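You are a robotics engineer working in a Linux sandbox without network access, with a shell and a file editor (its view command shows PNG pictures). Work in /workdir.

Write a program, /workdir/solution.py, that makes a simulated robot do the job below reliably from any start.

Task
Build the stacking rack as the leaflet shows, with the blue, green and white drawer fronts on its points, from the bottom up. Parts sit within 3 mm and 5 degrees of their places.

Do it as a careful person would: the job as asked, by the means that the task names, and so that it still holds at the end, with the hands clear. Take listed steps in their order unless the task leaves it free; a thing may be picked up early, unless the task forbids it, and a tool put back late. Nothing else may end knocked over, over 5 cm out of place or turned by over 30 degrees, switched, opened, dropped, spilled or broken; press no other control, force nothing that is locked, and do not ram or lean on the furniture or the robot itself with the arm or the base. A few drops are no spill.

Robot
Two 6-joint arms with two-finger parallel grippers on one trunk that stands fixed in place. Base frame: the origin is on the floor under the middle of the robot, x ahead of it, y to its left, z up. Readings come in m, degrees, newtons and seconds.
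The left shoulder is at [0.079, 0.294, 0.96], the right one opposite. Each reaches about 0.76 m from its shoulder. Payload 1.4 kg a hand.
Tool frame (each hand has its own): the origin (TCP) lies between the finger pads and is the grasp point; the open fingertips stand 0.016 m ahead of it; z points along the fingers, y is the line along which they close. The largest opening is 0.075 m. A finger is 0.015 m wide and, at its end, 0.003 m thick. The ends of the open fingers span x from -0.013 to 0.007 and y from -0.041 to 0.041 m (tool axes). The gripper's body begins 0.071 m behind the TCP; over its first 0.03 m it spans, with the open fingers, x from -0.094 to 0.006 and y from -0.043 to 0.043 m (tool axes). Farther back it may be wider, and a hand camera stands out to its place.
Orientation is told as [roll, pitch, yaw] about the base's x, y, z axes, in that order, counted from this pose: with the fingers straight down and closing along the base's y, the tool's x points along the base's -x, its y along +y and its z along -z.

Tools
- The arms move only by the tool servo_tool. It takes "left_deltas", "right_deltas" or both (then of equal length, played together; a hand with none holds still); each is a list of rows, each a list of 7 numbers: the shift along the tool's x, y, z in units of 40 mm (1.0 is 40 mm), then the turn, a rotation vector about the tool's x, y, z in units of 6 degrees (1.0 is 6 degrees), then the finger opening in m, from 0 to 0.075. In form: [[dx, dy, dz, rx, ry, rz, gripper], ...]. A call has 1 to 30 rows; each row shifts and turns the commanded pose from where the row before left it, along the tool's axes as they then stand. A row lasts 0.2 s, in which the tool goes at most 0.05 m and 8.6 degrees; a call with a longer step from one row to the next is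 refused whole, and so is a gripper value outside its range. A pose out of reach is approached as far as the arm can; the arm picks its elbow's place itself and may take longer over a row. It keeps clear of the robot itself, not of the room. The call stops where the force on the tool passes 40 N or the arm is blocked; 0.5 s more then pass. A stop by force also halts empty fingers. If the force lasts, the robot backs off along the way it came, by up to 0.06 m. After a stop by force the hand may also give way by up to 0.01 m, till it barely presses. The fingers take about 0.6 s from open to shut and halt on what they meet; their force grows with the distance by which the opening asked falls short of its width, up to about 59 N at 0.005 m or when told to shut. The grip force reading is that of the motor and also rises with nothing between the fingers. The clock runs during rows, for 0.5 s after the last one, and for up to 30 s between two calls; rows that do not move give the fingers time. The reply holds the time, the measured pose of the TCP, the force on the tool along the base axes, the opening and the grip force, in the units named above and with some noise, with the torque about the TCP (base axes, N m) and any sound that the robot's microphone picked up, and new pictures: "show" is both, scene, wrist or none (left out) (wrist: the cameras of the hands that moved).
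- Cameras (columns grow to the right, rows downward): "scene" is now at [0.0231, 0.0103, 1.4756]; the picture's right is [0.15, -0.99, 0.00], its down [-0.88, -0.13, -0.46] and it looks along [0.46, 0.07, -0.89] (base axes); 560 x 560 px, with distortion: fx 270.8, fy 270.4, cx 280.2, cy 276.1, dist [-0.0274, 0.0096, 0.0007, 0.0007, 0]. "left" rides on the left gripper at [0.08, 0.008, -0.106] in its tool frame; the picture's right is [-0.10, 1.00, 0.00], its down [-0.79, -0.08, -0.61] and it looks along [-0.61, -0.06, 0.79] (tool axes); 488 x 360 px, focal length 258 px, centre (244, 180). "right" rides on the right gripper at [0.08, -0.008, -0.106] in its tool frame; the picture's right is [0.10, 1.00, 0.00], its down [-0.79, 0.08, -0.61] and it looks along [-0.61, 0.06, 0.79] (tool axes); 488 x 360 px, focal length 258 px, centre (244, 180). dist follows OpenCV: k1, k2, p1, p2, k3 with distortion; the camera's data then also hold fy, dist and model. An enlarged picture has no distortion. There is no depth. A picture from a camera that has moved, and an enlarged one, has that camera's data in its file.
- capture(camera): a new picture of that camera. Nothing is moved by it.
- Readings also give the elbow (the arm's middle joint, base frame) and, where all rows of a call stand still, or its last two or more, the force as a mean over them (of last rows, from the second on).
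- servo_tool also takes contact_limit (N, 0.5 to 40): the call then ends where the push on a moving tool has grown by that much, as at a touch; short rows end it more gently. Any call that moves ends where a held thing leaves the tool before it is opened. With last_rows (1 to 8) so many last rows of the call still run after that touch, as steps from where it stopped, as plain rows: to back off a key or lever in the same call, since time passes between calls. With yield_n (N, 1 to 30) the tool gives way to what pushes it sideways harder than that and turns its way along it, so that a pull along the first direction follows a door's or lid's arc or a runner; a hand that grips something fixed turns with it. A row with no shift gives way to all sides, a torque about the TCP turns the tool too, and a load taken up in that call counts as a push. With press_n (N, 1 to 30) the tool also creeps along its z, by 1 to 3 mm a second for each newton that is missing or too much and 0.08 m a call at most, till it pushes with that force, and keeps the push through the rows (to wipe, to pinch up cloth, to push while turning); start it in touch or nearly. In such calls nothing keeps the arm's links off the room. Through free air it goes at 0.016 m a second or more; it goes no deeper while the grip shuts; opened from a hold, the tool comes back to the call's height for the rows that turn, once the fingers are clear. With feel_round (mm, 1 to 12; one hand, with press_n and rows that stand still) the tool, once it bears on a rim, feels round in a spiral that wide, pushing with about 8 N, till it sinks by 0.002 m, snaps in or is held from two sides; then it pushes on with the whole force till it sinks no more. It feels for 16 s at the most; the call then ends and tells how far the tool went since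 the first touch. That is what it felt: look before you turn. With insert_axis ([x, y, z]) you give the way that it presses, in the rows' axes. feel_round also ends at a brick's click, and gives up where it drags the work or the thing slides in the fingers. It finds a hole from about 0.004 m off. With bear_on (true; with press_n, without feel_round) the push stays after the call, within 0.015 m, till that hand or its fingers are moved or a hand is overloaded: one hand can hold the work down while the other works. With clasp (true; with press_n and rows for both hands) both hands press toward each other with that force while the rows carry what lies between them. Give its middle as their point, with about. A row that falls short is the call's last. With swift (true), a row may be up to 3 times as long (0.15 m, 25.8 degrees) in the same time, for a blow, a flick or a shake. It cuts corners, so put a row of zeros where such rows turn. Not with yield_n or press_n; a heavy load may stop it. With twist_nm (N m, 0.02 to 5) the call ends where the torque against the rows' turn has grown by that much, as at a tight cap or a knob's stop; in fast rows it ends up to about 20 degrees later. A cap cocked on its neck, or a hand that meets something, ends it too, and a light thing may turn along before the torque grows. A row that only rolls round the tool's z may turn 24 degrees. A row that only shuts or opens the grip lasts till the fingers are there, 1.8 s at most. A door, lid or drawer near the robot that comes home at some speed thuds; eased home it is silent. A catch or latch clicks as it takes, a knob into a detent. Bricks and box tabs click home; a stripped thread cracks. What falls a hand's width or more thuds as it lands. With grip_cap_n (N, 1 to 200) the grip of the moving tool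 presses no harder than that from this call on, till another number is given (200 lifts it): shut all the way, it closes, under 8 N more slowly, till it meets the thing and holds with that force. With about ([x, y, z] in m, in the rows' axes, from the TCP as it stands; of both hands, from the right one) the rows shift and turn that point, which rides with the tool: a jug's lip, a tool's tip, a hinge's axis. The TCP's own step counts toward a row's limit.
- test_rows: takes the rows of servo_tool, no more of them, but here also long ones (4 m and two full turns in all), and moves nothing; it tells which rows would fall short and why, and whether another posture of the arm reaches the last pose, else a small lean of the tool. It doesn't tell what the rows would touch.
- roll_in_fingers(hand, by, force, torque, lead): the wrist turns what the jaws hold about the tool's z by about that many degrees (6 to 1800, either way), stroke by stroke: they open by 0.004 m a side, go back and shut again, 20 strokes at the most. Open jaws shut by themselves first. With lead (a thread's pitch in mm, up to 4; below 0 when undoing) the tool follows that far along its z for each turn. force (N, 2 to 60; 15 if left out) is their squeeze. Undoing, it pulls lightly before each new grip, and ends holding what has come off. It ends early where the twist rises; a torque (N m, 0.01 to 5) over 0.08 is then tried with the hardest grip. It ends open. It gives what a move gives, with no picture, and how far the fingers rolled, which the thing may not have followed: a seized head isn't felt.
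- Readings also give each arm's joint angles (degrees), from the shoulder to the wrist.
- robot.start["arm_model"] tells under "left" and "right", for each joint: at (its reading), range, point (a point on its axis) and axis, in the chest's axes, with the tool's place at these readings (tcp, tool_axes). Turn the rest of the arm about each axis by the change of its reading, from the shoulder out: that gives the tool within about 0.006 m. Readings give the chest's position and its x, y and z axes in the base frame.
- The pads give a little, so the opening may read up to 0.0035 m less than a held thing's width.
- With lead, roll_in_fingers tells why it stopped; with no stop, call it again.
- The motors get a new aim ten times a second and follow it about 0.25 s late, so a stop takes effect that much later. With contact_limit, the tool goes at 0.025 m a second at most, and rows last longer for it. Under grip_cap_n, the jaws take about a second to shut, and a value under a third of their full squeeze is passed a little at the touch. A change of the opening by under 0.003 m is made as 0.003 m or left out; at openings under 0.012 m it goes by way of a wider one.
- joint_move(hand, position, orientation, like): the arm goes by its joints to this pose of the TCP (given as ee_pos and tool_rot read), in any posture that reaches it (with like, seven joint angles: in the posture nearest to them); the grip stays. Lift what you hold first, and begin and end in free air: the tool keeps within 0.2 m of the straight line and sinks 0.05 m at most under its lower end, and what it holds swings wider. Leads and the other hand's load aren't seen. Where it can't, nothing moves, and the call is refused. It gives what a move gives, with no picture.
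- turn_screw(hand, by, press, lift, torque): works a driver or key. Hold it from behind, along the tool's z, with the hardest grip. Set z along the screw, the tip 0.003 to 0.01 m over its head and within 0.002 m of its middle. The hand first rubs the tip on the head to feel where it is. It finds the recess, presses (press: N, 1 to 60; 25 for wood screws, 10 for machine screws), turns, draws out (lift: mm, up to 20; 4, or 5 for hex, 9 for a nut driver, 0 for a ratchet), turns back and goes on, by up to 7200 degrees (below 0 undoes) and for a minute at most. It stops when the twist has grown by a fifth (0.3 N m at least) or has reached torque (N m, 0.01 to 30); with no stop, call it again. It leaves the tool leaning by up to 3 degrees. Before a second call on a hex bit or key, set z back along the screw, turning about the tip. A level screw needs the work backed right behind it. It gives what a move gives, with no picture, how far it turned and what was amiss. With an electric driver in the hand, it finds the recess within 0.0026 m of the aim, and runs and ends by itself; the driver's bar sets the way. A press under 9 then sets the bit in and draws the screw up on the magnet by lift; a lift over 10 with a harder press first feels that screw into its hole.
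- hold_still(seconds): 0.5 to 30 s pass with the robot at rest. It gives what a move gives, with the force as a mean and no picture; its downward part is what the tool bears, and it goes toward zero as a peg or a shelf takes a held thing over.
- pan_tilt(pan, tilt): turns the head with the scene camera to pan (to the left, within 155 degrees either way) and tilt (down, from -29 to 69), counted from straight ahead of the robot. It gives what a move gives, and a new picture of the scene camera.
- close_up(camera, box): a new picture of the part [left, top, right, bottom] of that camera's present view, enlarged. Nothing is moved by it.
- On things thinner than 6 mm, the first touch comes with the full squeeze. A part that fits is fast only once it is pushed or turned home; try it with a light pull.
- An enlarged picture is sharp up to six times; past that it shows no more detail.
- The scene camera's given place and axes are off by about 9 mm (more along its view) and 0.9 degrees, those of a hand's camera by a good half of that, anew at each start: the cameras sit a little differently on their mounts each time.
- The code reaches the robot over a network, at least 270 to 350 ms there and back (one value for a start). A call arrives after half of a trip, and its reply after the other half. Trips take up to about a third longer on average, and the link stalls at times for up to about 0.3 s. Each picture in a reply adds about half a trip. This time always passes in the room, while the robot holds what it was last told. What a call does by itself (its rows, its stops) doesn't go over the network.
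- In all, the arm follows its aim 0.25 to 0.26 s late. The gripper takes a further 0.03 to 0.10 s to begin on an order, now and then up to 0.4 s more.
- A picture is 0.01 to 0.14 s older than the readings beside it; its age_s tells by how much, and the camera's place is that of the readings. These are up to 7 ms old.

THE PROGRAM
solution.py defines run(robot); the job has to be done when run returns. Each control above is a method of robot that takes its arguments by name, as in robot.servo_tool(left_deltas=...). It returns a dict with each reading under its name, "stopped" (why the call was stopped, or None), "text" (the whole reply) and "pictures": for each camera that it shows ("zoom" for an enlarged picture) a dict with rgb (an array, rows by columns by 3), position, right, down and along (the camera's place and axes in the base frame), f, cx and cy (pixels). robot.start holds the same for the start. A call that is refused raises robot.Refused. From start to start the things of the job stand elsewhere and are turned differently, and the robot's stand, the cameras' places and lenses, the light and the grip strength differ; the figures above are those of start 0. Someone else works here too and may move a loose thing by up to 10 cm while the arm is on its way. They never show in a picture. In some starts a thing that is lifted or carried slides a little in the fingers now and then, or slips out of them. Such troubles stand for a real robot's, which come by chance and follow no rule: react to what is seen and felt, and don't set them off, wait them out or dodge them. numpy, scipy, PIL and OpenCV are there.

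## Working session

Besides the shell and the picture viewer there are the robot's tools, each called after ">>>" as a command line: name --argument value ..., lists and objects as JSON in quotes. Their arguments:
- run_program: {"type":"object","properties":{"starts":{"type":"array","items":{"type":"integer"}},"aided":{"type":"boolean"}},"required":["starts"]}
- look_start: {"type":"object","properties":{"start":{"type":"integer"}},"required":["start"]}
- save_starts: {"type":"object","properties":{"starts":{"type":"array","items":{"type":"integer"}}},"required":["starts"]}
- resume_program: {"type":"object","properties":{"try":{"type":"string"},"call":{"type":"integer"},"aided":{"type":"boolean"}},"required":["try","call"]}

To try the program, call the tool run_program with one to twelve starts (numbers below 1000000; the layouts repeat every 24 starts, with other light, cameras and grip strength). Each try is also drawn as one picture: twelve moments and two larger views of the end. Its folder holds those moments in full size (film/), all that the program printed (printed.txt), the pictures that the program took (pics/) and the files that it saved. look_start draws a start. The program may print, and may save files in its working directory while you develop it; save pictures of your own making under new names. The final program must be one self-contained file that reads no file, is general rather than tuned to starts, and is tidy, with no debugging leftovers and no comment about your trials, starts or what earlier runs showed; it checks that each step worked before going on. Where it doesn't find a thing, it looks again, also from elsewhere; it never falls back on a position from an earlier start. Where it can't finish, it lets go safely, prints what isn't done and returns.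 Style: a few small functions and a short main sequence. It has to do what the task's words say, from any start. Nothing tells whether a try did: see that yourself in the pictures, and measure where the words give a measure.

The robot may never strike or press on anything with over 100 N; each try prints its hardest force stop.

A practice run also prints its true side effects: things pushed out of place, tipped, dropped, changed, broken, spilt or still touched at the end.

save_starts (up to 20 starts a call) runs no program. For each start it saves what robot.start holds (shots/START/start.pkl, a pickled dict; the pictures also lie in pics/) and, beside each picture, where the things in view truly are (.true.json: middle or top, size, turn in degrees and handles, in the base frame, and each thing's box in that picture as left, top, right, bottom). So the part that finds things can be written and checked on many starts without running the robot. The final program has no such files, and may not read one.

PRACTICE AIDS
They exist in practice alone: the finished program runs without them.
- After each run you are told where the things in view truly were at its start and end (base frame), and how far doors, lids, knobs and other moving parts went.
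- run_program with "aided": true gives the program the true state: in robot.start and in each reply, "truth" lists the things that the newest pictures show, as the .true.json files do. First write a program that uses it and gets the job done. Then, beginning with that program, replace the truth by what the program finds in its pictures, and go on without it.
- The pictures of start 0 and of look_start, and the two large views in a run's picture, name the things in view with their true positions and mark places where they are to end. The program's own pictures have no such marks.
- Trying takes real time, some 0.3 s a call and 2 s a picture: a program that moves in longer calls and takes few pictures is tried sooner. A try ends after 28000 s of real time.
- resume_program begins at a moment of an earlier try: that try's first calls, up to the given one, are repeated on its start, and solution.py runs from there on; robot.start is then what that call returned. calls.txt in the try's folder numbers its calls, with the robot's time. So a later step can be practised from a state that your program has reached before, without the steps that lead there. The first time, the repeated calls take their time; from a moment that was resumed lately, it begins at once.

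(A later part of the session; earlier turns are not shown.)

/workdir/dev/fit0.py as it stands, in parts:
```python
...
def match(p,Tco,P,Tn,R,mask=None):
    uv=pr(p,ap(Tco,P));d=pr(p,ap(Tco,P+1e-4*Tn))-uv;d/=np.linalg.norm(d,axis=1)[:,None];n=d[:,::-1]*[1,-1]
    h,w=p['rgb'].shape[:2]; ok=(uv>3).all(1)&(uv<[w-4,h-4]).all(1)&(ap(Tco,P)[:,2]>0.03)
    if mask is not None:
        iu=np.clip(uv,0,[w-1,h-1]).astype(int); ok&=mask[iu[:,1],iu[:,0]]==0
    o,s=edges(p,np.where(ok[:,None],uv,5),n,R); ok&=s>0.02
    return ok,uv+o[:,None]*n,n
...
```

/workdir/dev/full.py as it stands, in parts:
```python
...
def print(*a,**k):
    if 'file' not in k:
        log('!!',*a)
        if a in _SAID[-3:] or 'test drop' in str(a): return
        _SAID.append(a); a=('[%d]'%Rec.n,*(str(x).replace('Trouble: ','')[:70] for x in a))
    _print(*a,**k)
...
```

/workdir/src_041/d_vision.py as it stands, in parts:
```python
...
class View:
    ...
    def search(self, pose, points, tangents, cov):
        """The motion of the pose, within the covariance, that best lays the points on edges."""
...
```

View /workdir/v/a.png

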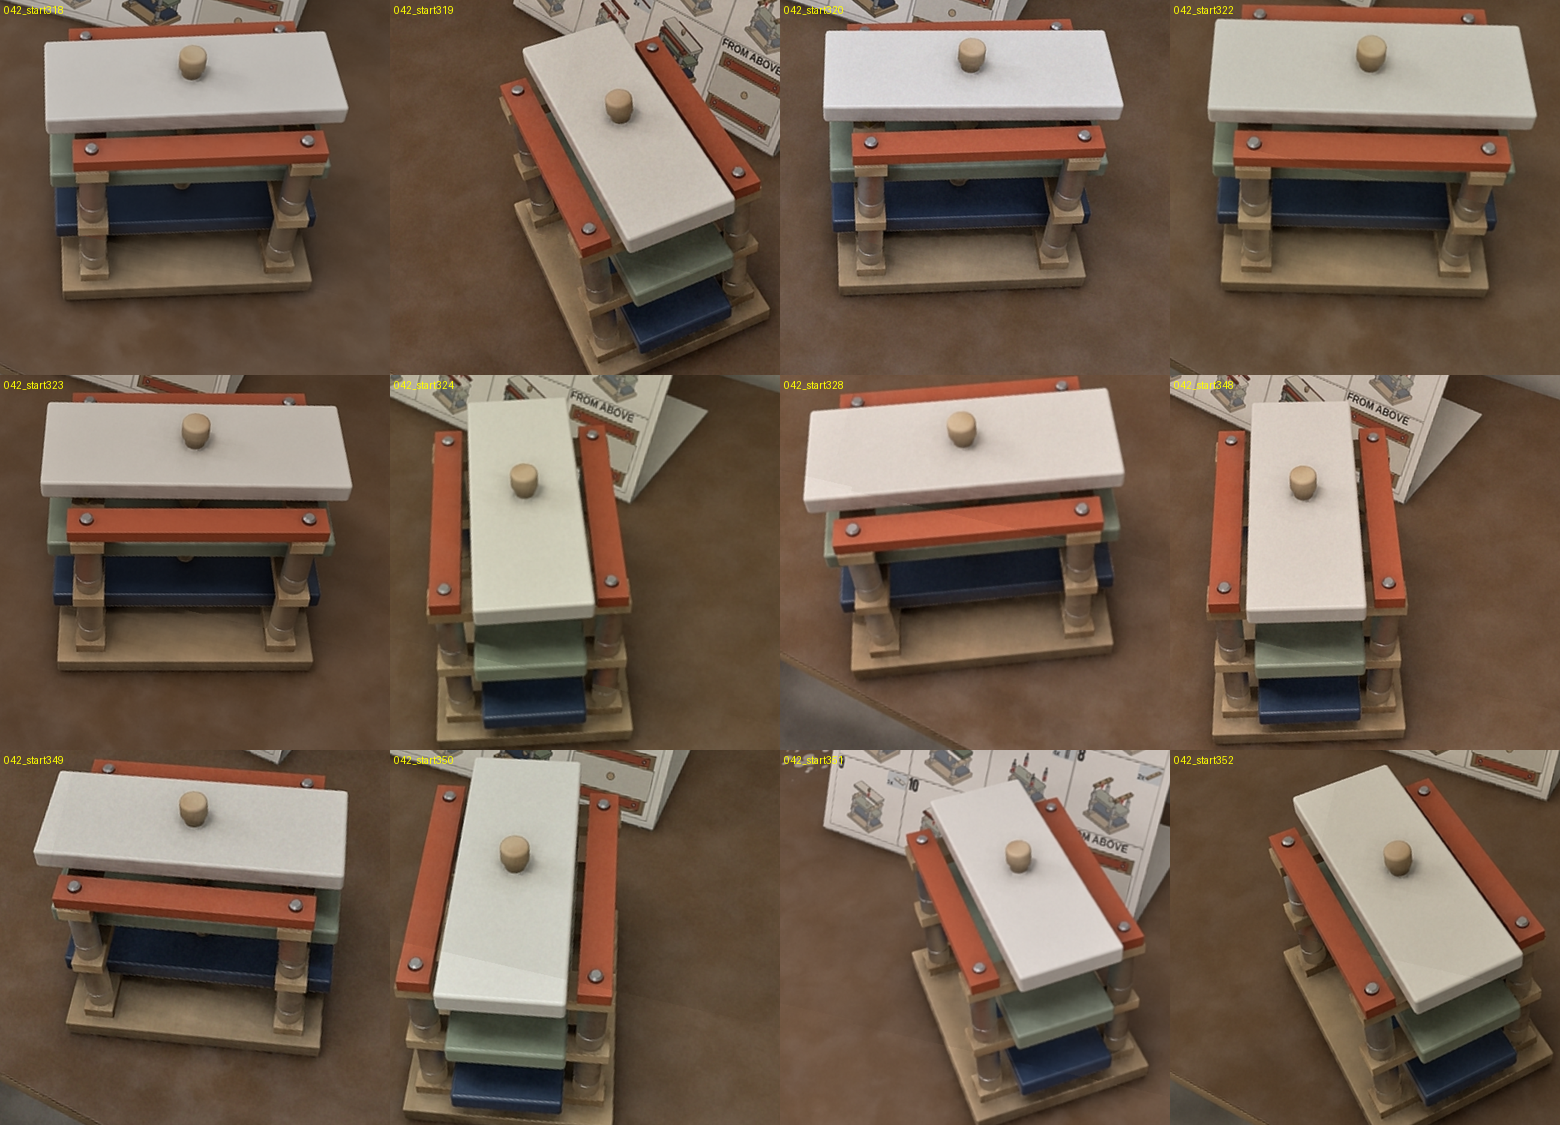

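>>> run_program --starts '[360,361,362,363,364,365,366,367,368,369,370,371]' --aided true

```text
start 360: the program ran to its end; ended at 1597 s after 665 calls; force stops 0; side effects: none; picture: runs/043_start360/film.png
truly, at the start (base frame, m): rack base middle [0.588, 0.299, 0.764], turned -93.0 degrees; pointed rail middle [0.446, 0.032, 0.751], turned 77.0 degrees; pointed rail middle [0.564, -0.056, 0.751], turned -94.0 degrees; blue slab front middle [0.524, 0.576, 0.761], turned -86.0 degrees; rack post middle [0.37, -0.079, 0.785], turned -122.0 degrees; rack post middle [0.426, -0.055, 0.785], turned -61.0 degrees; rack post middle [0.517, -0.158, 0.785], turned -93.0 degrees; rack post middle [0.627, -0.151, 0.785], turned -101.0 degrees; pointed rail middle [0.486, 0.101, 0.751], turned -90.0 degrees; pointed rail middle [0.446, -0.306, 0.751], turned 77.0 degrees; green slab front middle [0.655, 0.57, 0.761], turned -85.0 degrees; rack post middle [0.404, -0.132, 0.785], turned -107.0 degrees; rack post middle [0.465, -0.166, 0.785], turned -115.0 degrees; rack post middle [0.507, -0.206, 0.785], turned -89.0 degrees; rack post middle [0.653, -0.212, 0.785], turned -54.0 degrees; pointed rail middle [0.765, 0.176, 0.751], turned 44.0 degrees
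truly, at the end (base frame, m): rack base middle [0.499, 0.271, 0.764], turned -139.0 degrees; pointed rail middle [0.436, 0.215, 0.771], turned 41.0 degrees; blue slab front middle [0.5, 0.272, 0.803], turned -138.0 degrees; rack post middle [0.521, 0.375, 0.817], turned 84.0 degrees; rack post middle [0.606, 0.279, 0.891], turned -97.0 degrees; rack post middle [0.478, 0.167, 0.891], turned -71.0 degrees; pointed rail middle [0.563, 0.327, 0.771], turned -139.0 degrees; pointed rail middle [0.563, 0.328, 0.919], turned 41.0 degrees; green slab front middle [0.499, 0.272, 0.877], turned -139.0 degrees; rack post middle [0.478, 0.167, 0.817], turned -107.0 degrees; rack post middle [0.393, 0.263, 0.817], turned 5.0 degrees; rack post middle [0.521, 0.375, 0.891], turned 35.0 degrees; rack post middle [0.393, 0.263, 0.891], turned 4.0 degrees; pointed rail middle [0.435, 0.214, 0.919], turned 41.0 degrees; pointed rail middle [0.435, 0.215, 0.845], turned 41.0 degrees; white slab front middle [0.5, 0.272, 0.951], turned -138.0 degrees
[100] the rail is not where it was expected.
[589] the tie does not sit right.
[665] The rack is built.

start 361: the program ran to its end; ended at 1337 s after 561 calls; force stops 0; side effects: none; picture: runs/043_start361/film.png
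truly, at the start (base frame, m): rack base middle [0.511, 0.203, 0.764], turned -97.0 degrees; pointed rail middle [0.293, -0.057, 0.751], turned 139.0 degrees; pointed rail middle [0.404, -0.068, 0.751], turned -3.0 degrees; blue slab front middle [0.429, 0.494, 0.761], turned -91.0 degrees; rack post middle [0.303, -0.165, 0.785], turned -85.0 degrees; rack post middle [0.386, -0.187, 0.785], turned -84.0 degrees; rack post middle [0.559, -0.199, 0.785], turned -91.0 degrees; rack post middle [0.475, -0.213, 0.785], turned -57.0 degrees; pointed rail middle [0.522, -0.346, 0.751], turned 36.0 degrees; pointed rail middle [0.473, -0.036, 0.751], turned -2.0 degrees; green slab front middle [0.579, 0.534, 0.761], turned -91.0 degrees; rack post middle [0.259, -0.22, 0.785], turned -106.0 degrees; rack post middle [0.314, -0.286, 0.785], turned -72.0 degrees; rack post middle [0.373, -0.289, 0.785], turned -110.0 degrees; rack post middle [0.4, -0.242, 0.785], turned -75.0 degrees; pointed rail middle [0.531, -0.071, 0.751], turned 175.0 degrees
truly, at the end (base frame, m): rack base middle [0.425, 0.18, 0.764], turned -63.0 degrees; pointed rail middle [0.464, 0.104, 0.771], turned -63.0 degrees; pointed rail middle [0.387, 0.256, 0.771], turned 116.0 degrees; blue slab front middle [0.425, 0.18, 0.803], turned -63.0 degrees; rack post middle [0.33, 0.227, 0.817], turned -7.0 degrees; rack post middle [0.407, 0.076, 0.891], turned -79.0 degrees; rack post middle [0.406, 0.076, 0.817], turned -42.0 degrees; pointed rail middle [0.464, 0.104, 0.919], turned 117.0 degrees; pointed rail middle [0.464, 0.104, 0.845], turned 117.0 degrees; green slab front middle [0.426, 0.18, 0.877], turned -63.0 degrees; rack post middle [0.444, 0.285, 0.891], turned 44.0 degrees;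 rack post middle [0.33, 0.228, 0.891], turned 22.0 degrees; rack post middle [0.521, 0.133, 0.891], turned 15.0 degrees; pointed rail middle [0.387, 0.256, 0.845], turned -63.0 degrees; pointed rail middle [0.388, 0.257, 0.919], turned -63.0 degrees; white slab front middle [0.425, 0.18, 0.951], turned 116.0 degrees
[449] the white front is not where it was expected.
[561] The rack is built.

start 362: the program ran to its end; ended at 1596 s after 648 calls; force stops 0; side effects: none; picture: runs/043_start362/film.png
truly, at the start (base frame, m): rack base middle [0.51, 0.265, 0.764], turned -91.0 degrees; pointed rail middle [0.337, -0.011, 0.751], turned -1.0 degrees; pointed rail middle [0.441, 0.049, 0.751], turned 12.0 degrees; blue slab front middle [0.473, 0.554, 0.761], turned -89.0 degrees; rack post middle [0.451, -0.068, 0.785], turned -108.0 degrees; rack post middle [0.376, -0.139, 0.785], turned -107.0 degrees; rack post middle [0.46, -0.132, 0.785], turned -86.0 degrees; rack post middle [0.602, -0.062, 0.785], turned -119.0 degrees; pointed rail middle [0.702, 0.044, 0.751], turned -6.0 degrees; pointed rail middle [0.503, 0.033, 0.751], turned 2.0 degrees; green slab front middle [0.624, 0.575, 0.761], turned -86.0 degrees; rack post middle [0.297, -0.127, 0.785], turned -103.0 degrees; rack post middle [0.426, -0.243, 0.785], turned -69.0 degrees; rack post middle [0.626, -0.135, 0.785], turned -101.0 degrees; rack post middle [0.536, -0.209, 0.785], turned -67.0 degrees; pointed rail middle [0.613, 0.054, 0.751], turned -1.0 degrees
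truly, at the end (base frame, m): rack base middle [0.481, 0.325, 0.764], turned -128.0 degrees; pointed rail middle [0.534, 0.393, 0.771], turned 52.0 degrees; pointed rail middle [0.43, 0.258, 0.771], turned 52.0 degrees; blue slab front middle [0.481, 0.325, 0.803], turned -127.0 degrees; rack post middle [0.48, 0.219, 0.817], turned -83.0 degrees; rack post middle [0.483, 0.431, 0.817], turned 46.0 degrees; rack post middle [0.584, 0.353, 0.891], turned -129.0 degrees; pointed rail middle [0.429, 0.256, 0.919], turned 53.0 degrees; pointed rail middle [0.429, 0.258, 0.845], turned 52.0 degrees; green slab front middle [0.482, 0.326, 0.877], turned -127.0 degrees; rack post middle [0.379, 0.296, 0.817], turned -100.0 degrees; rack post middle [0.482, 0.431, 0.891], turned 89.0 degrees; rack post middle [0.48, 0.218, 0.891], turned -65.0 degrees; rack post middle [0.378, 0.296, 0.891], turned 13.0 degrees; pointed rail middle [0.533, 0.392, 0.919], turned 53.0 degrees; pointed rail middle [0.533, 0.392, 0.845], turned 52.0 degrees
[60] the base is not where it was expected.
[187] the left arm fell short: stopped in row 8 (left hand): the held thing 
[225] the left arm fell short: stopped in row 5 (left hand): the held thing 
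[648] The rack is built.

start 363: the program ran to its end; ended at 1218 s after 513 calls; force stops 0; side effects: none; picture: runs/043_start363/film.png
truly, at the start (base frame, m): rack base middle [0.495, 0.3, 0.764], turned -90.0 degrees; pointed rail middle [0.356, 0.051, 0.751], turned 19.0 degrees; pointed rail middle [0.286, -0.004, 0.751], turned 1.0 degrees; blue slab front middle [0.479, 0.636, 0.761], turned -87.0 degrees; rack post middle [0.344, -0.107, 0.785], turned -118.0 degrees; rack post middle [0.446, -0.108, 0.785], turned -99.0 degrees; rack post middle [0.509, -0.094, 0.785], turned -107.0 degrees; rack post middle [0.558, -0.102, 0.785], turned -77.0 degrees; pointed rail middle [0.457, 0.013, 0.751], turned 156.0 degrees; pointed rail middle [0.75, 0.241, 0.751], turned -112.0 degrees; green slab front middle [0.62, 0.657, 0.761], turned -101.0 degrees; rack post middle [0.35, -0.172, 0.785], turned -80.0 degrees; rack post middle [0.491, -0.198, 0.785], turned -86.0 degrees; rack post middle [0.618, -0.15, 0.785], turned -67.0 degrees; rack post middle [0.569, -0.163, 0.785], turned -77.0 degrees; pointed rail middle [0.549, 0.037, 0.751], turned 169.0 degrees
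truly, at the end (base frame, m): rack base middle [0.452, 0.336, 0.764], turned -118.0 degrees; pointed rail middle [0.492, 0.411, 0.771], turned 62.0 degrees; pointed rail middle [0.413, 0.26, 0.771], turned 62.0 degrees; blue slab front middle [0.452, 0.337, 0.803], turned -117.0 degrees; rack post middle [0.435, 0.441, 0.817], turned 51.0 degrees; rack post middle [0.356, 0.291, 0.817], turned 15.0 degrees; rack post middle [0.549, 0.381, 0.891], turned -63.0 degrees; pointed rail middle [0.493, 0.411, 0.845], turned -118.0 degrees; pointed rail middle [0.492, 0.412, 0.919], turned -118.0 degrees; green slab front middle [0.452, 0.336, 0.877], turned -118.0 degrees; rack post middle [0.469, 0.231, 0.817], turned -50.0 degrees; rack post middle [0.469, 0.231, 0.891], turned -63.0 degrees; rack post middle [0.356, 0.291, 0.891], turned -14.0 degrees; rack post middle [0.436, 0.441, 0.891], turned -56.0 degrees; pointed rail middle [0.412, 0.261, 0.845], turned -118.0 degrees; pointed rail middle [0.413, 0.261, 0.919], turned -118.0 degrees
[513] The rack is built.

start 364: the program ran to its end; ended at 1245 s after 532 calls; force stops 0; side effects: none; picture: runs/043_start364/film.png
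truly, at the start (base frame, m): rack base middle [0.57, 0.265, 0.764], turned 2.0 degrees; pointed rail middle [0.325, 0.021, 0.751], turned 6.0 degrees; pointed rail middle [0.396, 0.04, 0.751], turned 1.0 degrees; blue slab front middle [0.472, 0.659, 0.761], turned -87.0 degrees; rack post middle [0.339, -0.092, 0.785], turned -86.0 degrees; rack post middle [0.407, -0.104, 0.785], turned -94.0 degrees; rack post middle [0.544, 0.013, 0.785], turned -88.0 degrees; rack post middle [0.59, 0.026, 0.785], turned -115.0 degrees; pointed rail middle [0.452, -0.004, 0.751], turned -2.0 degrees; pointed rail middle [0.5, 0.018, 0.751], turned -2.0 degrees; green slab front middle [0.615, 0.64, 0.761], turned -74.0 degrees; rack post middle [0.363, -0.19, 0.785], turned -90.0 degrees; rack post middle [0.41, -0.195, 0.785], turned -115.0 degrees; rack post middle [0.537, -0.095, 0.785], turned -100.0 degrees; rack post middle [0.496, -0.166, 0.785], turned -94.0 degrees; pointed rail middle [0.739, 0.092, 0.751], turned -130.0 degrees
truly, at the end (base frame, m): rack base middle [0.515, 0.236, 0.764], turned 29.0 degrees; pointed rail middle [0.441, 0.195, 0.771], turned 29.0 degrees; blue slab front middle [0.515, 0.237, 0.803], turned -151.0 degrees; rack post middle [0.472, 0.139, 0.817], turned -151.0 degrees; rack post middle [0.621, 0.221, 0.891], turned -129.0 degrees; pointed rail middle [0.441, 0.195, 0.845], turned 29.0 degrees; green slab front middle [0.516, 0.236, 0.877], turned -151.0 degrees; rack post middle [0.41, 0.251, 0.817], turned 10.0 degrees; rack post middle [0.472, 0.139, 0.891], turned -118.0 degrees; rack post middle [0.41, 0.251, 0.891], turned 26.0 degrees; pointed rail middle [0.59, 0.276, 0.919], turned -152.0 degrees; pointed rail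 middle [0.441, 0.195, 0.919], turned -151.0 degrees; white slab front middle [0.514, 0.237, 0.951], turned -151.0 degrees; tie bar middle [0.485, 0.292, 0.926], turned -151.0 degrees; tie bar middle [0.546, 0.18, 0.926], turned 28.0 degrees
[532] The rack is built.

start 365: the program ran to its end; ended at 1409 s after 604 calls; force stops 0; side effects: none; picture: runs/043_start365/film.png
truly, at the start (base frame, m): rack base middle [0.502, 0.299, 0.764], turned -92.0 degrees; pointed rail middle [0.316, 0.012, 0.751], turned 18.0 degrees; pointed rail middle [0.398, 0.024, 0.751], turned -4.0 degrees; blue slab front middle [0.492, 0.664, 0.761], turned -102.0 degrees; rack post middle [0.349, -0.108, 0.785], turned -88.0 degrees; rack post middle [0.481, -0.046, 0.785], turned -100.0 degrees; rack post middle [0.43, -0.092, 0.785], turned -75.0 degrees; rack post middle [0.549, -0.1, 0.785], turned -105.0 degrees; pointed rail middle [0.549, 0.082, 0.751], turned 29.0 degrees; pointed rail middle [0.352, -0.157, 0.751], turned 84.0 degrees; green slab front middle [0.642, 0.654, 0.761], turned -85.0 degrees; rack post middle [0.412, -0.208, 0.785], turned -87.0 degrees; rack post middle [0.487, -0.208, 0.785], turned -86.0 degrees; rack post middle [0.494, -0.118, 0.785], turned -58.0 degrees; rack post middle [0.573, -0.148, 0.785], turned -115.0 degrees; pointed rail middle [0.761, 0.082, 0.751], turned -65.0 degrees
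truly, at the end (base frame, m): rack base middle [0.47, 0.367, 0.764], turned -127.0 degrees; pointed rail middle [0.522, 0.435, 0.771], turned 53.0 degrees; pointed rail middle [0.419, 0.299, 0.771], turned 53.0 degrees; blue slab front middle [0.47, 0.367, 0.803], turned -127.0 degrees; rack post middle [0.47, 0.261, 0.817], turned -104.0 degrees; rack post middle [0.471, 0.474, 0.817], turned 80.0 degrees; rack post middle [0.471, 0.473, 0.891], turned 27.0 degrees; pointed rail middle [0.419, 0.299, 0.845], turned 53.0 degrees; green slab front middle [0.471, 0.367, 0.877], turned -127.0 degrees; rack post middle [0.573, 0.396, 0.891], turned -64.0 degrees; rack post middle [0.47, 0.26, 0.891], turned -75.0 degrees; rack post middle [0.368, 0.338, 0.817], turned 72.0 degrees; rack post middle [0.368, 0.337, 0.891], turned 16.0 degrees; pointed rail middle [0.419, 0.298, 0.919], turned -127.0 degrees; pointed rail middle [0.521, 0.434, 0.919], turned -127.0 degrees; white slab front middle [0.471, 0.366, 0.951], turned 53.0 degrees
[553] the tie does not sit right.
[604] The rack is built.

start 366: the program ran to its end; ended at 1225 s after 509 calls; force stops 0; side effects: none; picture: runs/043_start366/film.png
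truly, at the start (base frame, m): rack base middle [0.547, 0.224, 0.764], turned -89.0 degrees; pointed rail middle [0.362, 0.011, 0.751], turned -9.0 degrees; pointed rail middle [0.397, -0.354, 0.751], turned 127.0 degrees; blue slab front middle [0.513, 0.502, 0.761], turned -90.0 degrees; rack post middle [0.366, -0.168, 0.785], turned -110.0 degrees; rack post middle [0.551, -0.073, 0.785], turned -117.0 degrees; rack post middle [0.629, -0.059, 0.785], turned -122.0 degrees; rack post middle [0.717, -0.099, 0.785], turned -56.0 degrees; pointed rail middle [0.456, -0.027, 0.751], turned 27.0 degrees; pointed rail middle [0.673, 0.19, 0.751], turned -174.0 degrees; green slab front middle [0.635, 0.485, 0.761], turned -82.0 degrees; rack post middle [0.341, -0.256, 0.785], turned -92.0 degrees; rack post middle [0.483, -0.254, 0.785], turned -104.0 degrees; rack post middle [0.536, -0.207, 0.785], turned -102.0 degrees; rack post middle [0.742, -0.221, 0.785], turned -80.0 degrees; pointed rail middle [0.639, 0.008, 0.751], turned -77.0 degrees
truly, at the end (base frame, m): rack base middle [0.526, 0.174, 0.764], turned -60.0 degrees; pointed rail middle [0.569, 0.101, 0.771], turned 120.0 degrees; pointed rail middle [0.568, 0.101, 0.845], turned 120.0 degrees; blue slab front middle [0.526, 0.174, 0.803], turned -60.0 degrees; rack post middle [0.623, 0.133, 0.891], turned -73.0 degrees; rack post middle [0.428, 0.217, 0.891], turned -37.0 degrees; pointed rail middle [0.484, 0.248, 0.771], turned 120.0 degrees; pointed rail middle [0.484, 0.249, 0.919], turned -60.0 degrees; green slab front middle [0.526, 0.174, 0.877], turned -60.0 degrees; rack post middle [0.428, 0.217, 0.817], turned -125.0 degrees; rack post middle [0.513, 0.069, 0.891], turned -12.0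 degrees; rack post middle [0.513, 0.069, 0.817], turned -82.0 degrees; rack post middle [0.539, 0.281, 0.891], turned 57.0 degrees; pointed rail middle [0.483, 0.248, 0.845], turned -60.0 degrees; pointed rail middle [0.568, 0.101, 0.919], turned -60.0 degrees; white slab front middle [0.525, 0.175, 0.951], turned -60.0 degrees
[509] The rack is built.

start 367: the program ran to its end; ended at 1321 s after 541 calls; force stops 0; side effects: none; picture: runs/043_start367/film.png
truly, at the start (base frame, m): rack base middle [0.498, 0.26, 0.764], turned 88.0 degrees; pointed rail middle [0.313, 0.093, 0.751], turned -5.0 degrees; pointed rail middle [0.375, 0.05, 0.751], turned 2.0 degrees; blue slab front middle [0.472, 0.613, 0.761], turned -91.0 degrees; rack post middle [0.325, -0.106, 0.785], turned -80.0 degrees; rack post middle [0.371, -0.072, 0.785], turned -82.0 degrees; rack post middle [0.482, -0.1, 0.785], turned -104.0 degrees; rack post middle [0.524, -0.096, 0.785], turned -80.0 degrees; pointed rail middle [0.442, 0.04, 0.751], turned 0.0 degrees; pointed rail middle [0.477, -0.228, 0.751], turned 97.0 degrees; green slab front middle [0.591, 0.658, 0.761], turned -89.0 degrees; rack post middle [0.38, -0.15, 0.785], turned -98.0 degrees; rack post middle [0.316, -0.174, 0.785], turned -101.0 degrees; rack post middle [0.592, -0.072, 0.785], turned -103.0 degrees; rack post middle [0.502, -0.161, 0.785], turned -106.0 degrees; pointed rail middle [0.554, 0.059, 0.751], turned -116.0 degrees
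truly, at the end (base frame, m): rack base middle [0.466, 0.324, 0.764], turned 53.0 degrees; pointed rail middle [0.415, 0.256, 0.771], turned 53.0 degrees; pointed rail middle [0.517, 0.393, 0.771], turned 53.0 degrees; blue slab front middle [0.466, 0.325, 0.803], turned -127.0 degrees; rack post middle [0.465, 0.431, 0.817], turned 62.0 degrees; rack post middle [0.568, 0.354, 0.891], turned -126.0 degrees; rack post middle [0.465, 0.43, 0.891], turned 65.0 degrees; pointed rail middle [0.416, 0.256, 0.845], turned 53.0 degrees; pointed rail middle [0.516, 0.393, 0.919], turned 53.0 degrees; green slab front middle [0.467, 0.324, 0.877], turned -127.0 degrees; rack post middle [0.364, 0.294, 0.817], turned -87.0 degrees; rack post middle [0.467, 0.218, 0.817], turned -75.0 degrees; rack post middle [0.364, 0.294, 0.891], turned 4.0 degrees; rack post middle [0.467, 0.218, 0.891], turned -93.0 degrees; pointed rail middle [0.517, 0.392, 0.845], turned -126.0 degrees; pointed rail middle [0.416, 0.256, 0.919], turned 54.0 degrees
[541] The rack is built.

start 368: the program ran to its end; ended at 1636 s after 671 calls; force stops 0; side effects: none; picture: runs/043_start368/film.png
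truly, at the start (base frame, m): rack base middle [0.738, 0.089, 0.764], turned -3.0 degrees; pointed rail middle [0.402, -0.417, 0.751], turned 78.0 degrees; pointed rail middle [0.387, -0.118, 0.751], turned 0.0 degrees; blue slab front middle [0.472, 0.465, 0.761], turned -90.0 degrees; rack post middle [0.333, -0.243, 0.785], turned -114.0 degrees; rack post middle [0.337, -0.162, 0.785], turned -97.0 degrees; rack post middle [0.439, -0.24, 0.785], turned -88.0 degrees; rack post middle [0.498, -0.203, 0.785], turned -71.0 degrees; pointed rail middle [0.487, -0.082, 0.751], turned 7.0 degrees; pointed rail middle [0.523, 0.143, 0.751], turned 173.0 degrees; green slab front middle [0.598, 0.482, 0.761], turned 100.0 degrees; rack post middle [0.373, -0.321, 0.785], turned -86.0 degrees; rack post middle [0.296, -0.289, 0.785], turned -90.0 degrees; rack post middle [0.539, -0.195, 0.785], turned -85.0 degrees; rack post middle [0.544, -0.351, 0.785], turned -76.0 degrees; pointed rail middle [0.785, -0.159, 0.751], turned 49.0 degrees
truly, at the end (base frame, m): rack base middle [0.545, 0.212, 0.764], turned -54.0 degrees; pointed rail middle [0.595, 0.143, 0.919], turned 127.0 degrees; pointed rail middle [0.595, 0.143, 0.845], turned 126.0 degrees; blue slab front middle [0.546, 0.211, 0.803], turned -54.0 degrees; rack post middle [0.544, 0.105, 0.817], turned -138.0 degrees; rack post middle [0.646, 0.181, 0.891], turned -11.0 degrees; pointed rail middle [0.595, 0.143, 0.771], turned 126.0 degrees; pointed rail middle [0.495, 0.281, 0.771], turned -54.0 degrees; green slab front middle [0.545, 0.212, 0.877], turned 126.0 degrees; rack post middle [0.443, 0.243, 0.891], turned 25.0 degrees; rack post middle [0.443, 0.243, 0.817], turned -101.0 degrees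; rack post middle [0.547, 0.319, 0.891], turned -1.0 degrees; rack post middle [0.543, 0.105, 0.891], turned -10.0 degrees; pointed rail middle [0.495, 0.282, 0.919], turned 126.0 degrees; pointed rail middle [0.495, 0.281, 0.845], turned 126.0 degrees; white slab front middle [0.544, 0.211, 0.951], turned -54.0 degrees
[461] the fingers cannot be brought to the rail.
[671] The rack is built.

start 369: the program ran to its end; ended at 1371 s after 543 calls; force stops 0; side effects: none; picture: runs/043_start369/film.png
truly, at the start (base frame, m): rack base middle [0.519, 0.113, 0.764], turned -81.0 degrees; pointed rail middle [0.3, -0.081, 0.751], turned 3.0 degrees; pointed rail middle [0.365, -0.046, 0.751], turned 8.0 degrees; blue slab front middle [0.465, 0.417, 0.761], turned -91.0 degrees; rack post middle [0.371, -0.256, 0.785], turned -119.0 degrees; rack post middle [0.415, -0.236, 0.785], turned -79.0 degrees; rack post middle [0.5, -0.143, 0.785], turned -86.0 degrees; rack post middle [0.63, -0.194, 0.785], turned -80.0 degrees; pointed rail middle [0.43, -0.117, 0.751], turned -4.0 degrees; pointed rail middle [0.759, 0.069, 0.751], turned 142.0 degrees; green slab front middle [0.614, 0.417, 0.761], turned -106.0 degrees; rack post middle [0.317, -0.244, 0.785], turned -127.0 degrees; rack post middle [0.469, -0.23, 0.785], turned -114.0 degrees; rack post middle [0.543, -0.226, 0.785], turned -74.0 degrees; rack post middle [0.513, -0.291, 0.785], turned -91.0 degrees; pointed rail middle [0.63, -0.096, 0.751], turned 89.0 degrees
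truly, at the end (base frame, m): rack base middle [0.502, 0.11, 0.764], turned -70.0 degrees; pointed rail middle [0.531, 0.03, 0.771], turned 110.0 degrees; pointed rail middle [0.473, 0.19, 0.771], turned 110.0 degrees; blue slab front middle [0.501, 0.109, 0.803], turned -70.0 degrees; rack post middle [0.591, 0.052, 0.891], turned -53.0 degrees; rack post middle [0.471, 0.009, 0.891], turned -13.0 degrees; rack post middle [0.412, 0.169, 0.891], turned -71.0 degrees; pointed rail middle [0.473, 0.19, 0.845], turned 110.0 degrees; pointed rail middle [0.473, 0.191, 0.919], turned -70.0 degrees; green slab front middle [0.502, 0.111, 0.877], turned -70.0 degrees; rack post middle [0.471, 0.009, 0.817], turned -106.0 degrees; rack post middle [0.412, 0.169, 0.817], turned -81.0 degrees; pointed rail middle [0.531, 0.03, 0.845], turned 110.0 degrees; pointed rail middle [0.531, 0.03, 0.919], turned 110.0 degrees; white slab front middle [0.503, 0.111, 0.951], turned -71.0 degrees; tie bar middle [0.441, 0.089, 0.926], turned -70.0 degrees
[543] The rack is built.

start 370: the program ran to its end; ended at 1411 s after 563 calls; force stops 0; side effects: none; picture: runs/043_start370/film.png
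truly, at the start (base frame, m): rack base middle [0.508, 0.174, 0.764], turned -85.0 degrees; pointed rail middle [0.307, -0.048, 0.751], turned 179.0 degrees; pointed rail middle [0.484, -0.426, 0.751], turned -102.0 degrees; blue slab front middle [0.477, 0.497, 0.761], turned -87.0 degrees; rack post middle [0.322, -0.236, 0.785], turned -106.0 degrees; rack post middle [0.393, -0.145, 0.785], turned -54.0 degrees; rack post middle [0.57, -0.193, 0.785], turned -92.0 degrees; rack post middle [0.491, -0.236, 0.785], turned -102.0 degrees; pointed rail middle [0.442, -0.11, 0.751], turned 0.0 degrees; pointed rail middle [0.777, -0.149, 0.751], turned -158.0 degrees; green slab front middle [0.595, 0.493, 0.761], turned -90.0 degrees; rack post middle [0.324, -0.294, 0.785], turned -84.0 degrees; rack post middle [0.517, -0.189, 0.785], turned -73.0 degrees; rack post middle [0.436, -0.268, 0.785], turned -88.0 degrees; rack post middle [0.628, -0.205, 0.785], turned -103.0 degrees; pointed rail middle [0.534, -0.057, 0.751], turned -150.0 degrees
truly, at the end (base frame, m): rack base middle [0.465, 0.16, 0.764], turned -63.0 degrees; pointed rail middle [0.504, 0.084, 0.771], turned -63.0 degrees; pointed rail middle [0.504, 0.084, 0.845], turned -63.0 degrees; blue slab front middle [0.464, 0.159, 0.803], turned -63.0 degrees; rack post middle [0.368, 0.206, 0.817], turned -61.0 degrees; rack post middle [0.482, 0.265, 0.891], turned -20.0 degrees; pointed rail middle [0.425, 0.236, 0.845], turned -63.0 degrees; pointed rail middle [0.504, 0.085, 0.919], turned -62.0 degrees; green slab front middle [0.465, 0.16, 0.877], turned -62.0 degrees; rack post middle [0.368, 0.206, 0.891], turned -59.0 degrees; rack post middle [0.447, 0.055, 0.891], turned -90.0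 degrees; rack post middle [0.447, 0.055, 0.817], turned -15.0 degrees; rack post middle [0.56, 0.114, 0.891], turned -120.0 degrees; pointed rail middle [0.425, 0.235, 0.771], turned -62.0 degrees; pointed rail middle [0.425, 0.236, 0.919], turned -63.0 degrees; white slab front middle [0.464, 0.16, 0.951], turned -63.0 degrees
[563] The rack is built.

start 371: the program ran to its end; ended at 1126 s after 447 calls; force stops 0; side effects: none; picture: runs/043_start371/film.png
truly, at the start (base frame, m): rack base middle [0.494, 0.189, 0.764], turned 119.0 degrees; pointed rail middle [0.273, -0.015, 0.751], turned -171.0 degrees; pointed rail middle [0.334, -0.06, 0.751], turned 0.0 degrees; blue slab front middle [0.425, 0.543, 0.761], turned -88.0 degrees; rack post middle [0.266, -0.181, 0.785], turned -59.0 degrees; rack post middle [0.377, -0.084, 0.785], turned -83.0 degrees; rack post middle [0.441, -0.101, 0.785], turned -119.0 degrees; rack post middle [0.454, -0.211, 0.785], turned -110.0 degrees; pointed rail middle [0.576, -0.077, 0.751], turned 64.0 degrees; pointed rail middle [0.44, -0.364, 0.751], turned 117.0 degrees; green slab front middle [0.558, 0.475, 0.761], turned -81.0 degrees; rack post middle [0.266, -0.124, 0.785], turned -91.0 degrees; rack post middle [0.358, -0.257, 0.785], turned -68.0 degrees; rack post middle [0.538, -0.19, 0.785], turned -74.0 degrees; rack post middle [0.512, -0.247, 0.785], turned -62.0 degrees; pointed rail middle [0.662, -0.22, 0.751], turned -23.0 degrees
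truly, at the end (base frame, m): rack base middle [0.494, 0.189, 0.764], turned 119.0 degrees; pointed rail middle [0.535, 0.115, 0.771], turned -61.0 degrees; pointed rail middle [0.535, 0.114, 0.845], turned 119.0 degrees; blue slab front middle [0.494, 0.191, 0.803], turned -61.0 degrees; rack post middle [0.397, 0.233, 0.817], turned -45.0 degrees; pointed rail middle [0.453, 0.264, 0.771], turned 119.0 degrees; pointed rail middle [0.535, 0.115, 0.919], turned 118.0 degrees; green slab front middle [0.495, 0.189, 0.877], turned -61.0 degrees; rack post middle [0.479, 0.084, 0.817], turned -120.0 degrees; rack post middle [0.591, 0.145, 0.891], turned 40.0 degrees; rack post middle [0.479, 0.085, 0.891], turned -91.0 degrees; rack post middle [0.397, 0.233, 0.891], turned 41.0 degrees; pointed rail middle [0.454, 0.264, 0.919], turned -61.0 degrees; pointed rail middle [0.453, 0.265, 0.845], turned -61.0 degrees; white slab front middle [0.496, 0.19, 0.951], turned 118.0 degrees; tie bar middle [0.55, 0.22, 0.926], turned -61.0 degrees
[447] The rack is built.
```

```bash
cd /workdir/dev; python3 fin.py '043*'; for s in 360 365; do ./sm.sh "043*$s" | tail -1 | grep -o 'wh3.*' | cut -c1-700; done; ./sm.sh '043*368' | grep -o '.\{120\}fingers cannot.\{300\}'; for d in ../runs/04[23]*; do echo -n "$(basename $d | cut -c10-) "; grep 'FRONT head wh' $d/dev.log | tail -1 | cut -d' ' -f5- | sed 's/true.*//' | tr -d '\n'; echo -n " x$(grep -c 'clasp.*wh3' $d/dev.log); "; done
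```

```text
wh3 >....... S {wh3 [0.2 -0.6] } [569]L:ti5 >........ [589]!! tie does not sit right. S S {wh3 [-0.1 2.9] }. [603]L:wh3 >.... [618]L:ti4 >........ S {wh3 [1.5 -3.7] } [642]L:wh3 >... S {wh3 [1.4 0.1] } [665]!! The rack is built. END calls 665 cpu 93
wh3 >.... S {wh3 [0.7 -0.1] } [495]L:ti4 >........ S {wh3 [-0.3 2. ] } [521]L:wh3 >.... [536]L:ti5 >........ [553]!! tie does not sit right. S S {wh3 [0.7 -1.7] }.... [567]L:wh3 >... [581]L:wh3 >.... S {wh3 [0.3 -0.5] } [604]!! The rack is built. END calls 604 cpu 102
W RA11 [0.03 0.  ] [-0.16 -0.04 -0.  ]  >.. >.. S <ra11 0.95/53 lean [ 0.64 -0.18 0.76] tilt 170>.. [454]R:ra11 [461]!! fingers cannot be brought to rail. S.. [470]R:ra11 >.. S <ra11 0.89/59 table [ 0.59 -0.21 0.74] tilt 0> [494]R:ra11 >.. [510]L:ra11 >........ S {gr2 [0.1 0.2] true [-0.2 0.2]} [534]L:wh3 >...... S {wh3 [0.5 -1.8] } [558]L:wh3 >... S {wh3 [-0.6 -0.1] } [579]L:ti5 >........ S {wh3 [-0.2 3.2] } [607]L:wh3 >.... [623
318 [1.2 0.2]  x3; 319 [-0.2  1.3]  x3; 320 [ 0.4 -2. ]  x2; 322 [-0.3  0.2]  x2; 323 [ 0.2 -1.6]  x1; 324 [ 1.1 -0.8]  x2; 328 [-0.1 -0.2]  x3; 348 [0.3 0.5]  x3; 349 [ 0.9 -0.1]  x3; 350 [ 0.1 -0.9]  x4; 351 [ 0.4 -1.3]  x2; 352 [-0.9  0.6]  x3; 360 [1.4 0.1]  x3; 361 [ 0.3 -0.4]  x4; 362 [0.2 0.3]  x3; 363 [ 0.4 -1.7]  x2; 364 [-0.6  1.1]  x2; 365 [ 0.3 -0.5]  x4; 366 [0.3 0.1]  x2; 367 [ 0.2 -0.9]  x1; 368 [-0.5  0.2]  x4; 369 [ 0.  -1.7]  x2; 370 [0.7 0.2]  x2; 371 [-0.2 -1.6]  x1; 
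```

View /workdir/v/a.png

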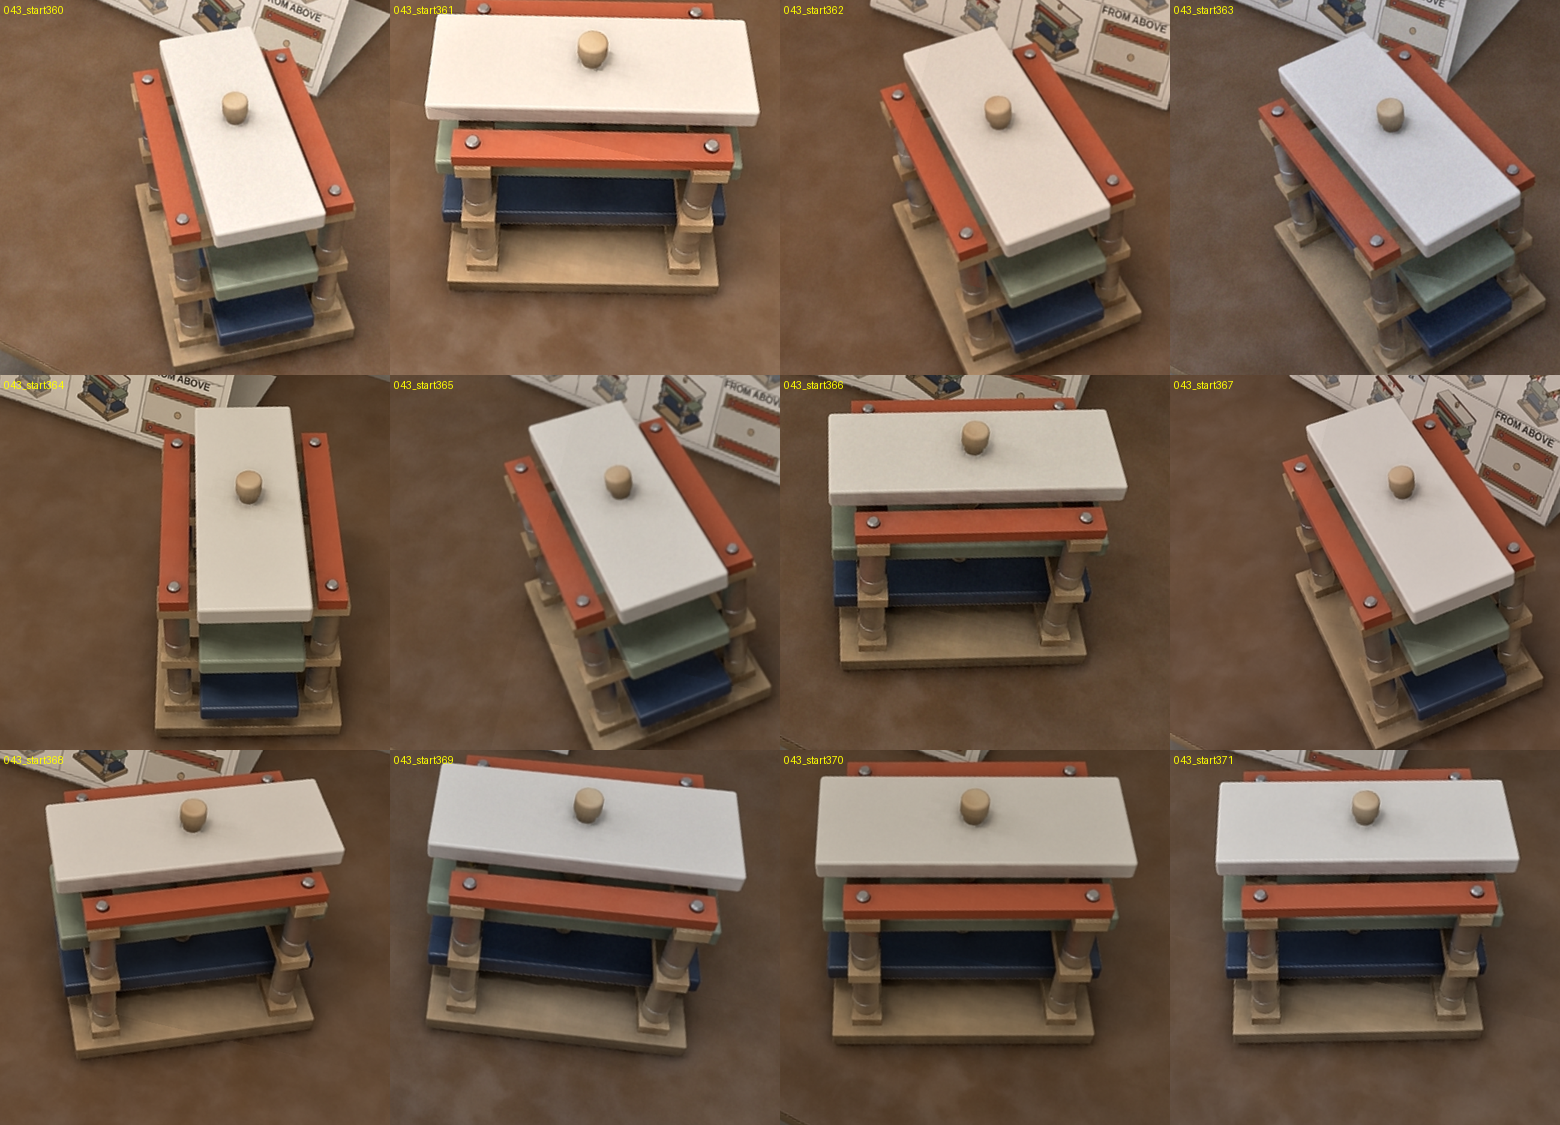

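```bash
cd /workdir/dev; cat > t17.py <<'E'
import re,glob,os,numpy as np
for d in sorted(glob.glob('/workdir/runs/04[23]*')):
    L=open(d+'/dev.log').read().split('\n'); y=None; out=[]; cur=None
    for l in L:
        m=re.match(r'\[(\d+)\] (.*)',l)
        if not m: continue
        n,t=int(m[1]),m[2]
        if t.startswith('FRONT head wh'):
            v=[float(x) for x in re.search(r'\[(.*?)\]',t)[1].split()]
            if cur: out.append('[%d] p%s %s: %.1f>%.1f'%(cur['n'],cur['p'],' '.join(cur['m']),y,v[1])); cur=None
            y=v[1]
        elif t.startswith('>> clasp') and ' ti' in t and y is not None: cur=dict(n=n,p=re.search(r'pitch (\d+)',t)[1],m=[],last=0)
        elif cur and 'misfit' in t and n!=cur['last']:
            a,h=map(float,t.split()[1:3]); cur['last']=n
            if 5<h<19.5: cur['m'].append('%.1f/%.0f'%(a,h))
    print(os.path.basename(d)[9:],' | '.join(out))
E
python3 t17.py
```

```text
318 [551] p34 2.2/15 2.2/8: -0.6>3.8 | [589] p26 2.4/13 1.5/8: 3.8>-2.1
319 [461] p18 2.3/18 1.5/13 1.4/11: 0.7>2.5 | [510] p10 1.2/11: -0.9>-2.1
320 [493] p34 0.8/18 0.8/18 5.9/18 1.6/19 8.3/12 4.9/10: -0.9>6.8 | [539] p18 2.0/10: 6.8>-2.0
322 [531] p26 1.9/14 1.5/10: -1.2>1.4 | [555] p18 1.8/19 1.3/11: 1.4>-1.8
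323 [411] p18 0.6/10: -0.6>-1.6
324 [455] p18 1.2/18 1.4/18 1.4/13 1.6/10: 1.5>2.7 | [514] p18 2.1/11: 2.7>-0.8
328 [424] p18 1.8/19 1.4/14 2.3/9: -1.2>2.0 | [465] p26 2.0/13 1.8/9: 2.0>-3.1
348 [518] p18 1.5/18 1.5/9: 0.9>3.2 | [556] p54 1.5/15 0.5/9: 3.2>-3.4
349 [418] p26 1.5/8: -0.4>1.8 | [475] p18 5.4/9: 1.8>-3.1
350 [495] p18 2.5/18 2.1/14 2.7/10: -0.3>-2.2 | [539] p48 3.7/18 0.8/9: -2.2>5.3
351 [477] p26 1.0/14 1.9/12 1.6/11: 1.3>2.4 | [518] p34 3.2/10: 2.4>-1.3
352 [505] p18 2.2/11: 0.6>2.8 | [546] p26 3.0/18 1.9/13 1.7/10: 2.8>-2.4
360 [569] p18 1.3/18 2.8/15 2.2/14 2.0/13 0.9/11: -0.6>2.9 | [618] p34 7.5/19 0.8/14 0.9/6: 2.9>-3.7
361 [479] p18 2.6/14 2.0/7: -0.7>3.5 | [518] p10 1.0/11: 3.5>-2.2
362 [562] p26 1.4/18 2.8/13 1.2/13 1.9/9: 0.4>3.2 | [603] p18 2.9/13 1.0/9: 3.2>-2.2
363 [430] p18 0.3/18 1.2/10: 0.3>2.3 | [489] p10 1.8/12: 2.3>-1.7
364 [486] p18 2.0/14 1.6/9: 1.2>-1.7
365 [495] p26 2.8/19 2.5/13 2.3/14 2.0/9: -0.1>2.0 | [536] p48 3.3/17 3.7/10: 2.0>-1.7
366 [462] p26 1.5/14 1.3/11: -0.3>-2.1
367 [514] p18 2.0/14 2.3/14 2.6/9: -0.2>-0.9
368 [579] p34 1.9/18 2.2/13 0.5/15 1.4/12 0.8/10: -0.1>3.2 | [623] p18 1.4/18 2.2/11: 3.2>-2.8
369 [480] p34 0.6/19 2.3/15 1.0/16 1.8/9: -1.0>2.4 | [520] p26 2.7/15 2.1/8: 2.4>-1.7
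370 [516] p18 1.4/9: -0.6>-2.2
371 [423] p18 0.3/9: -0.8>-1.6
```

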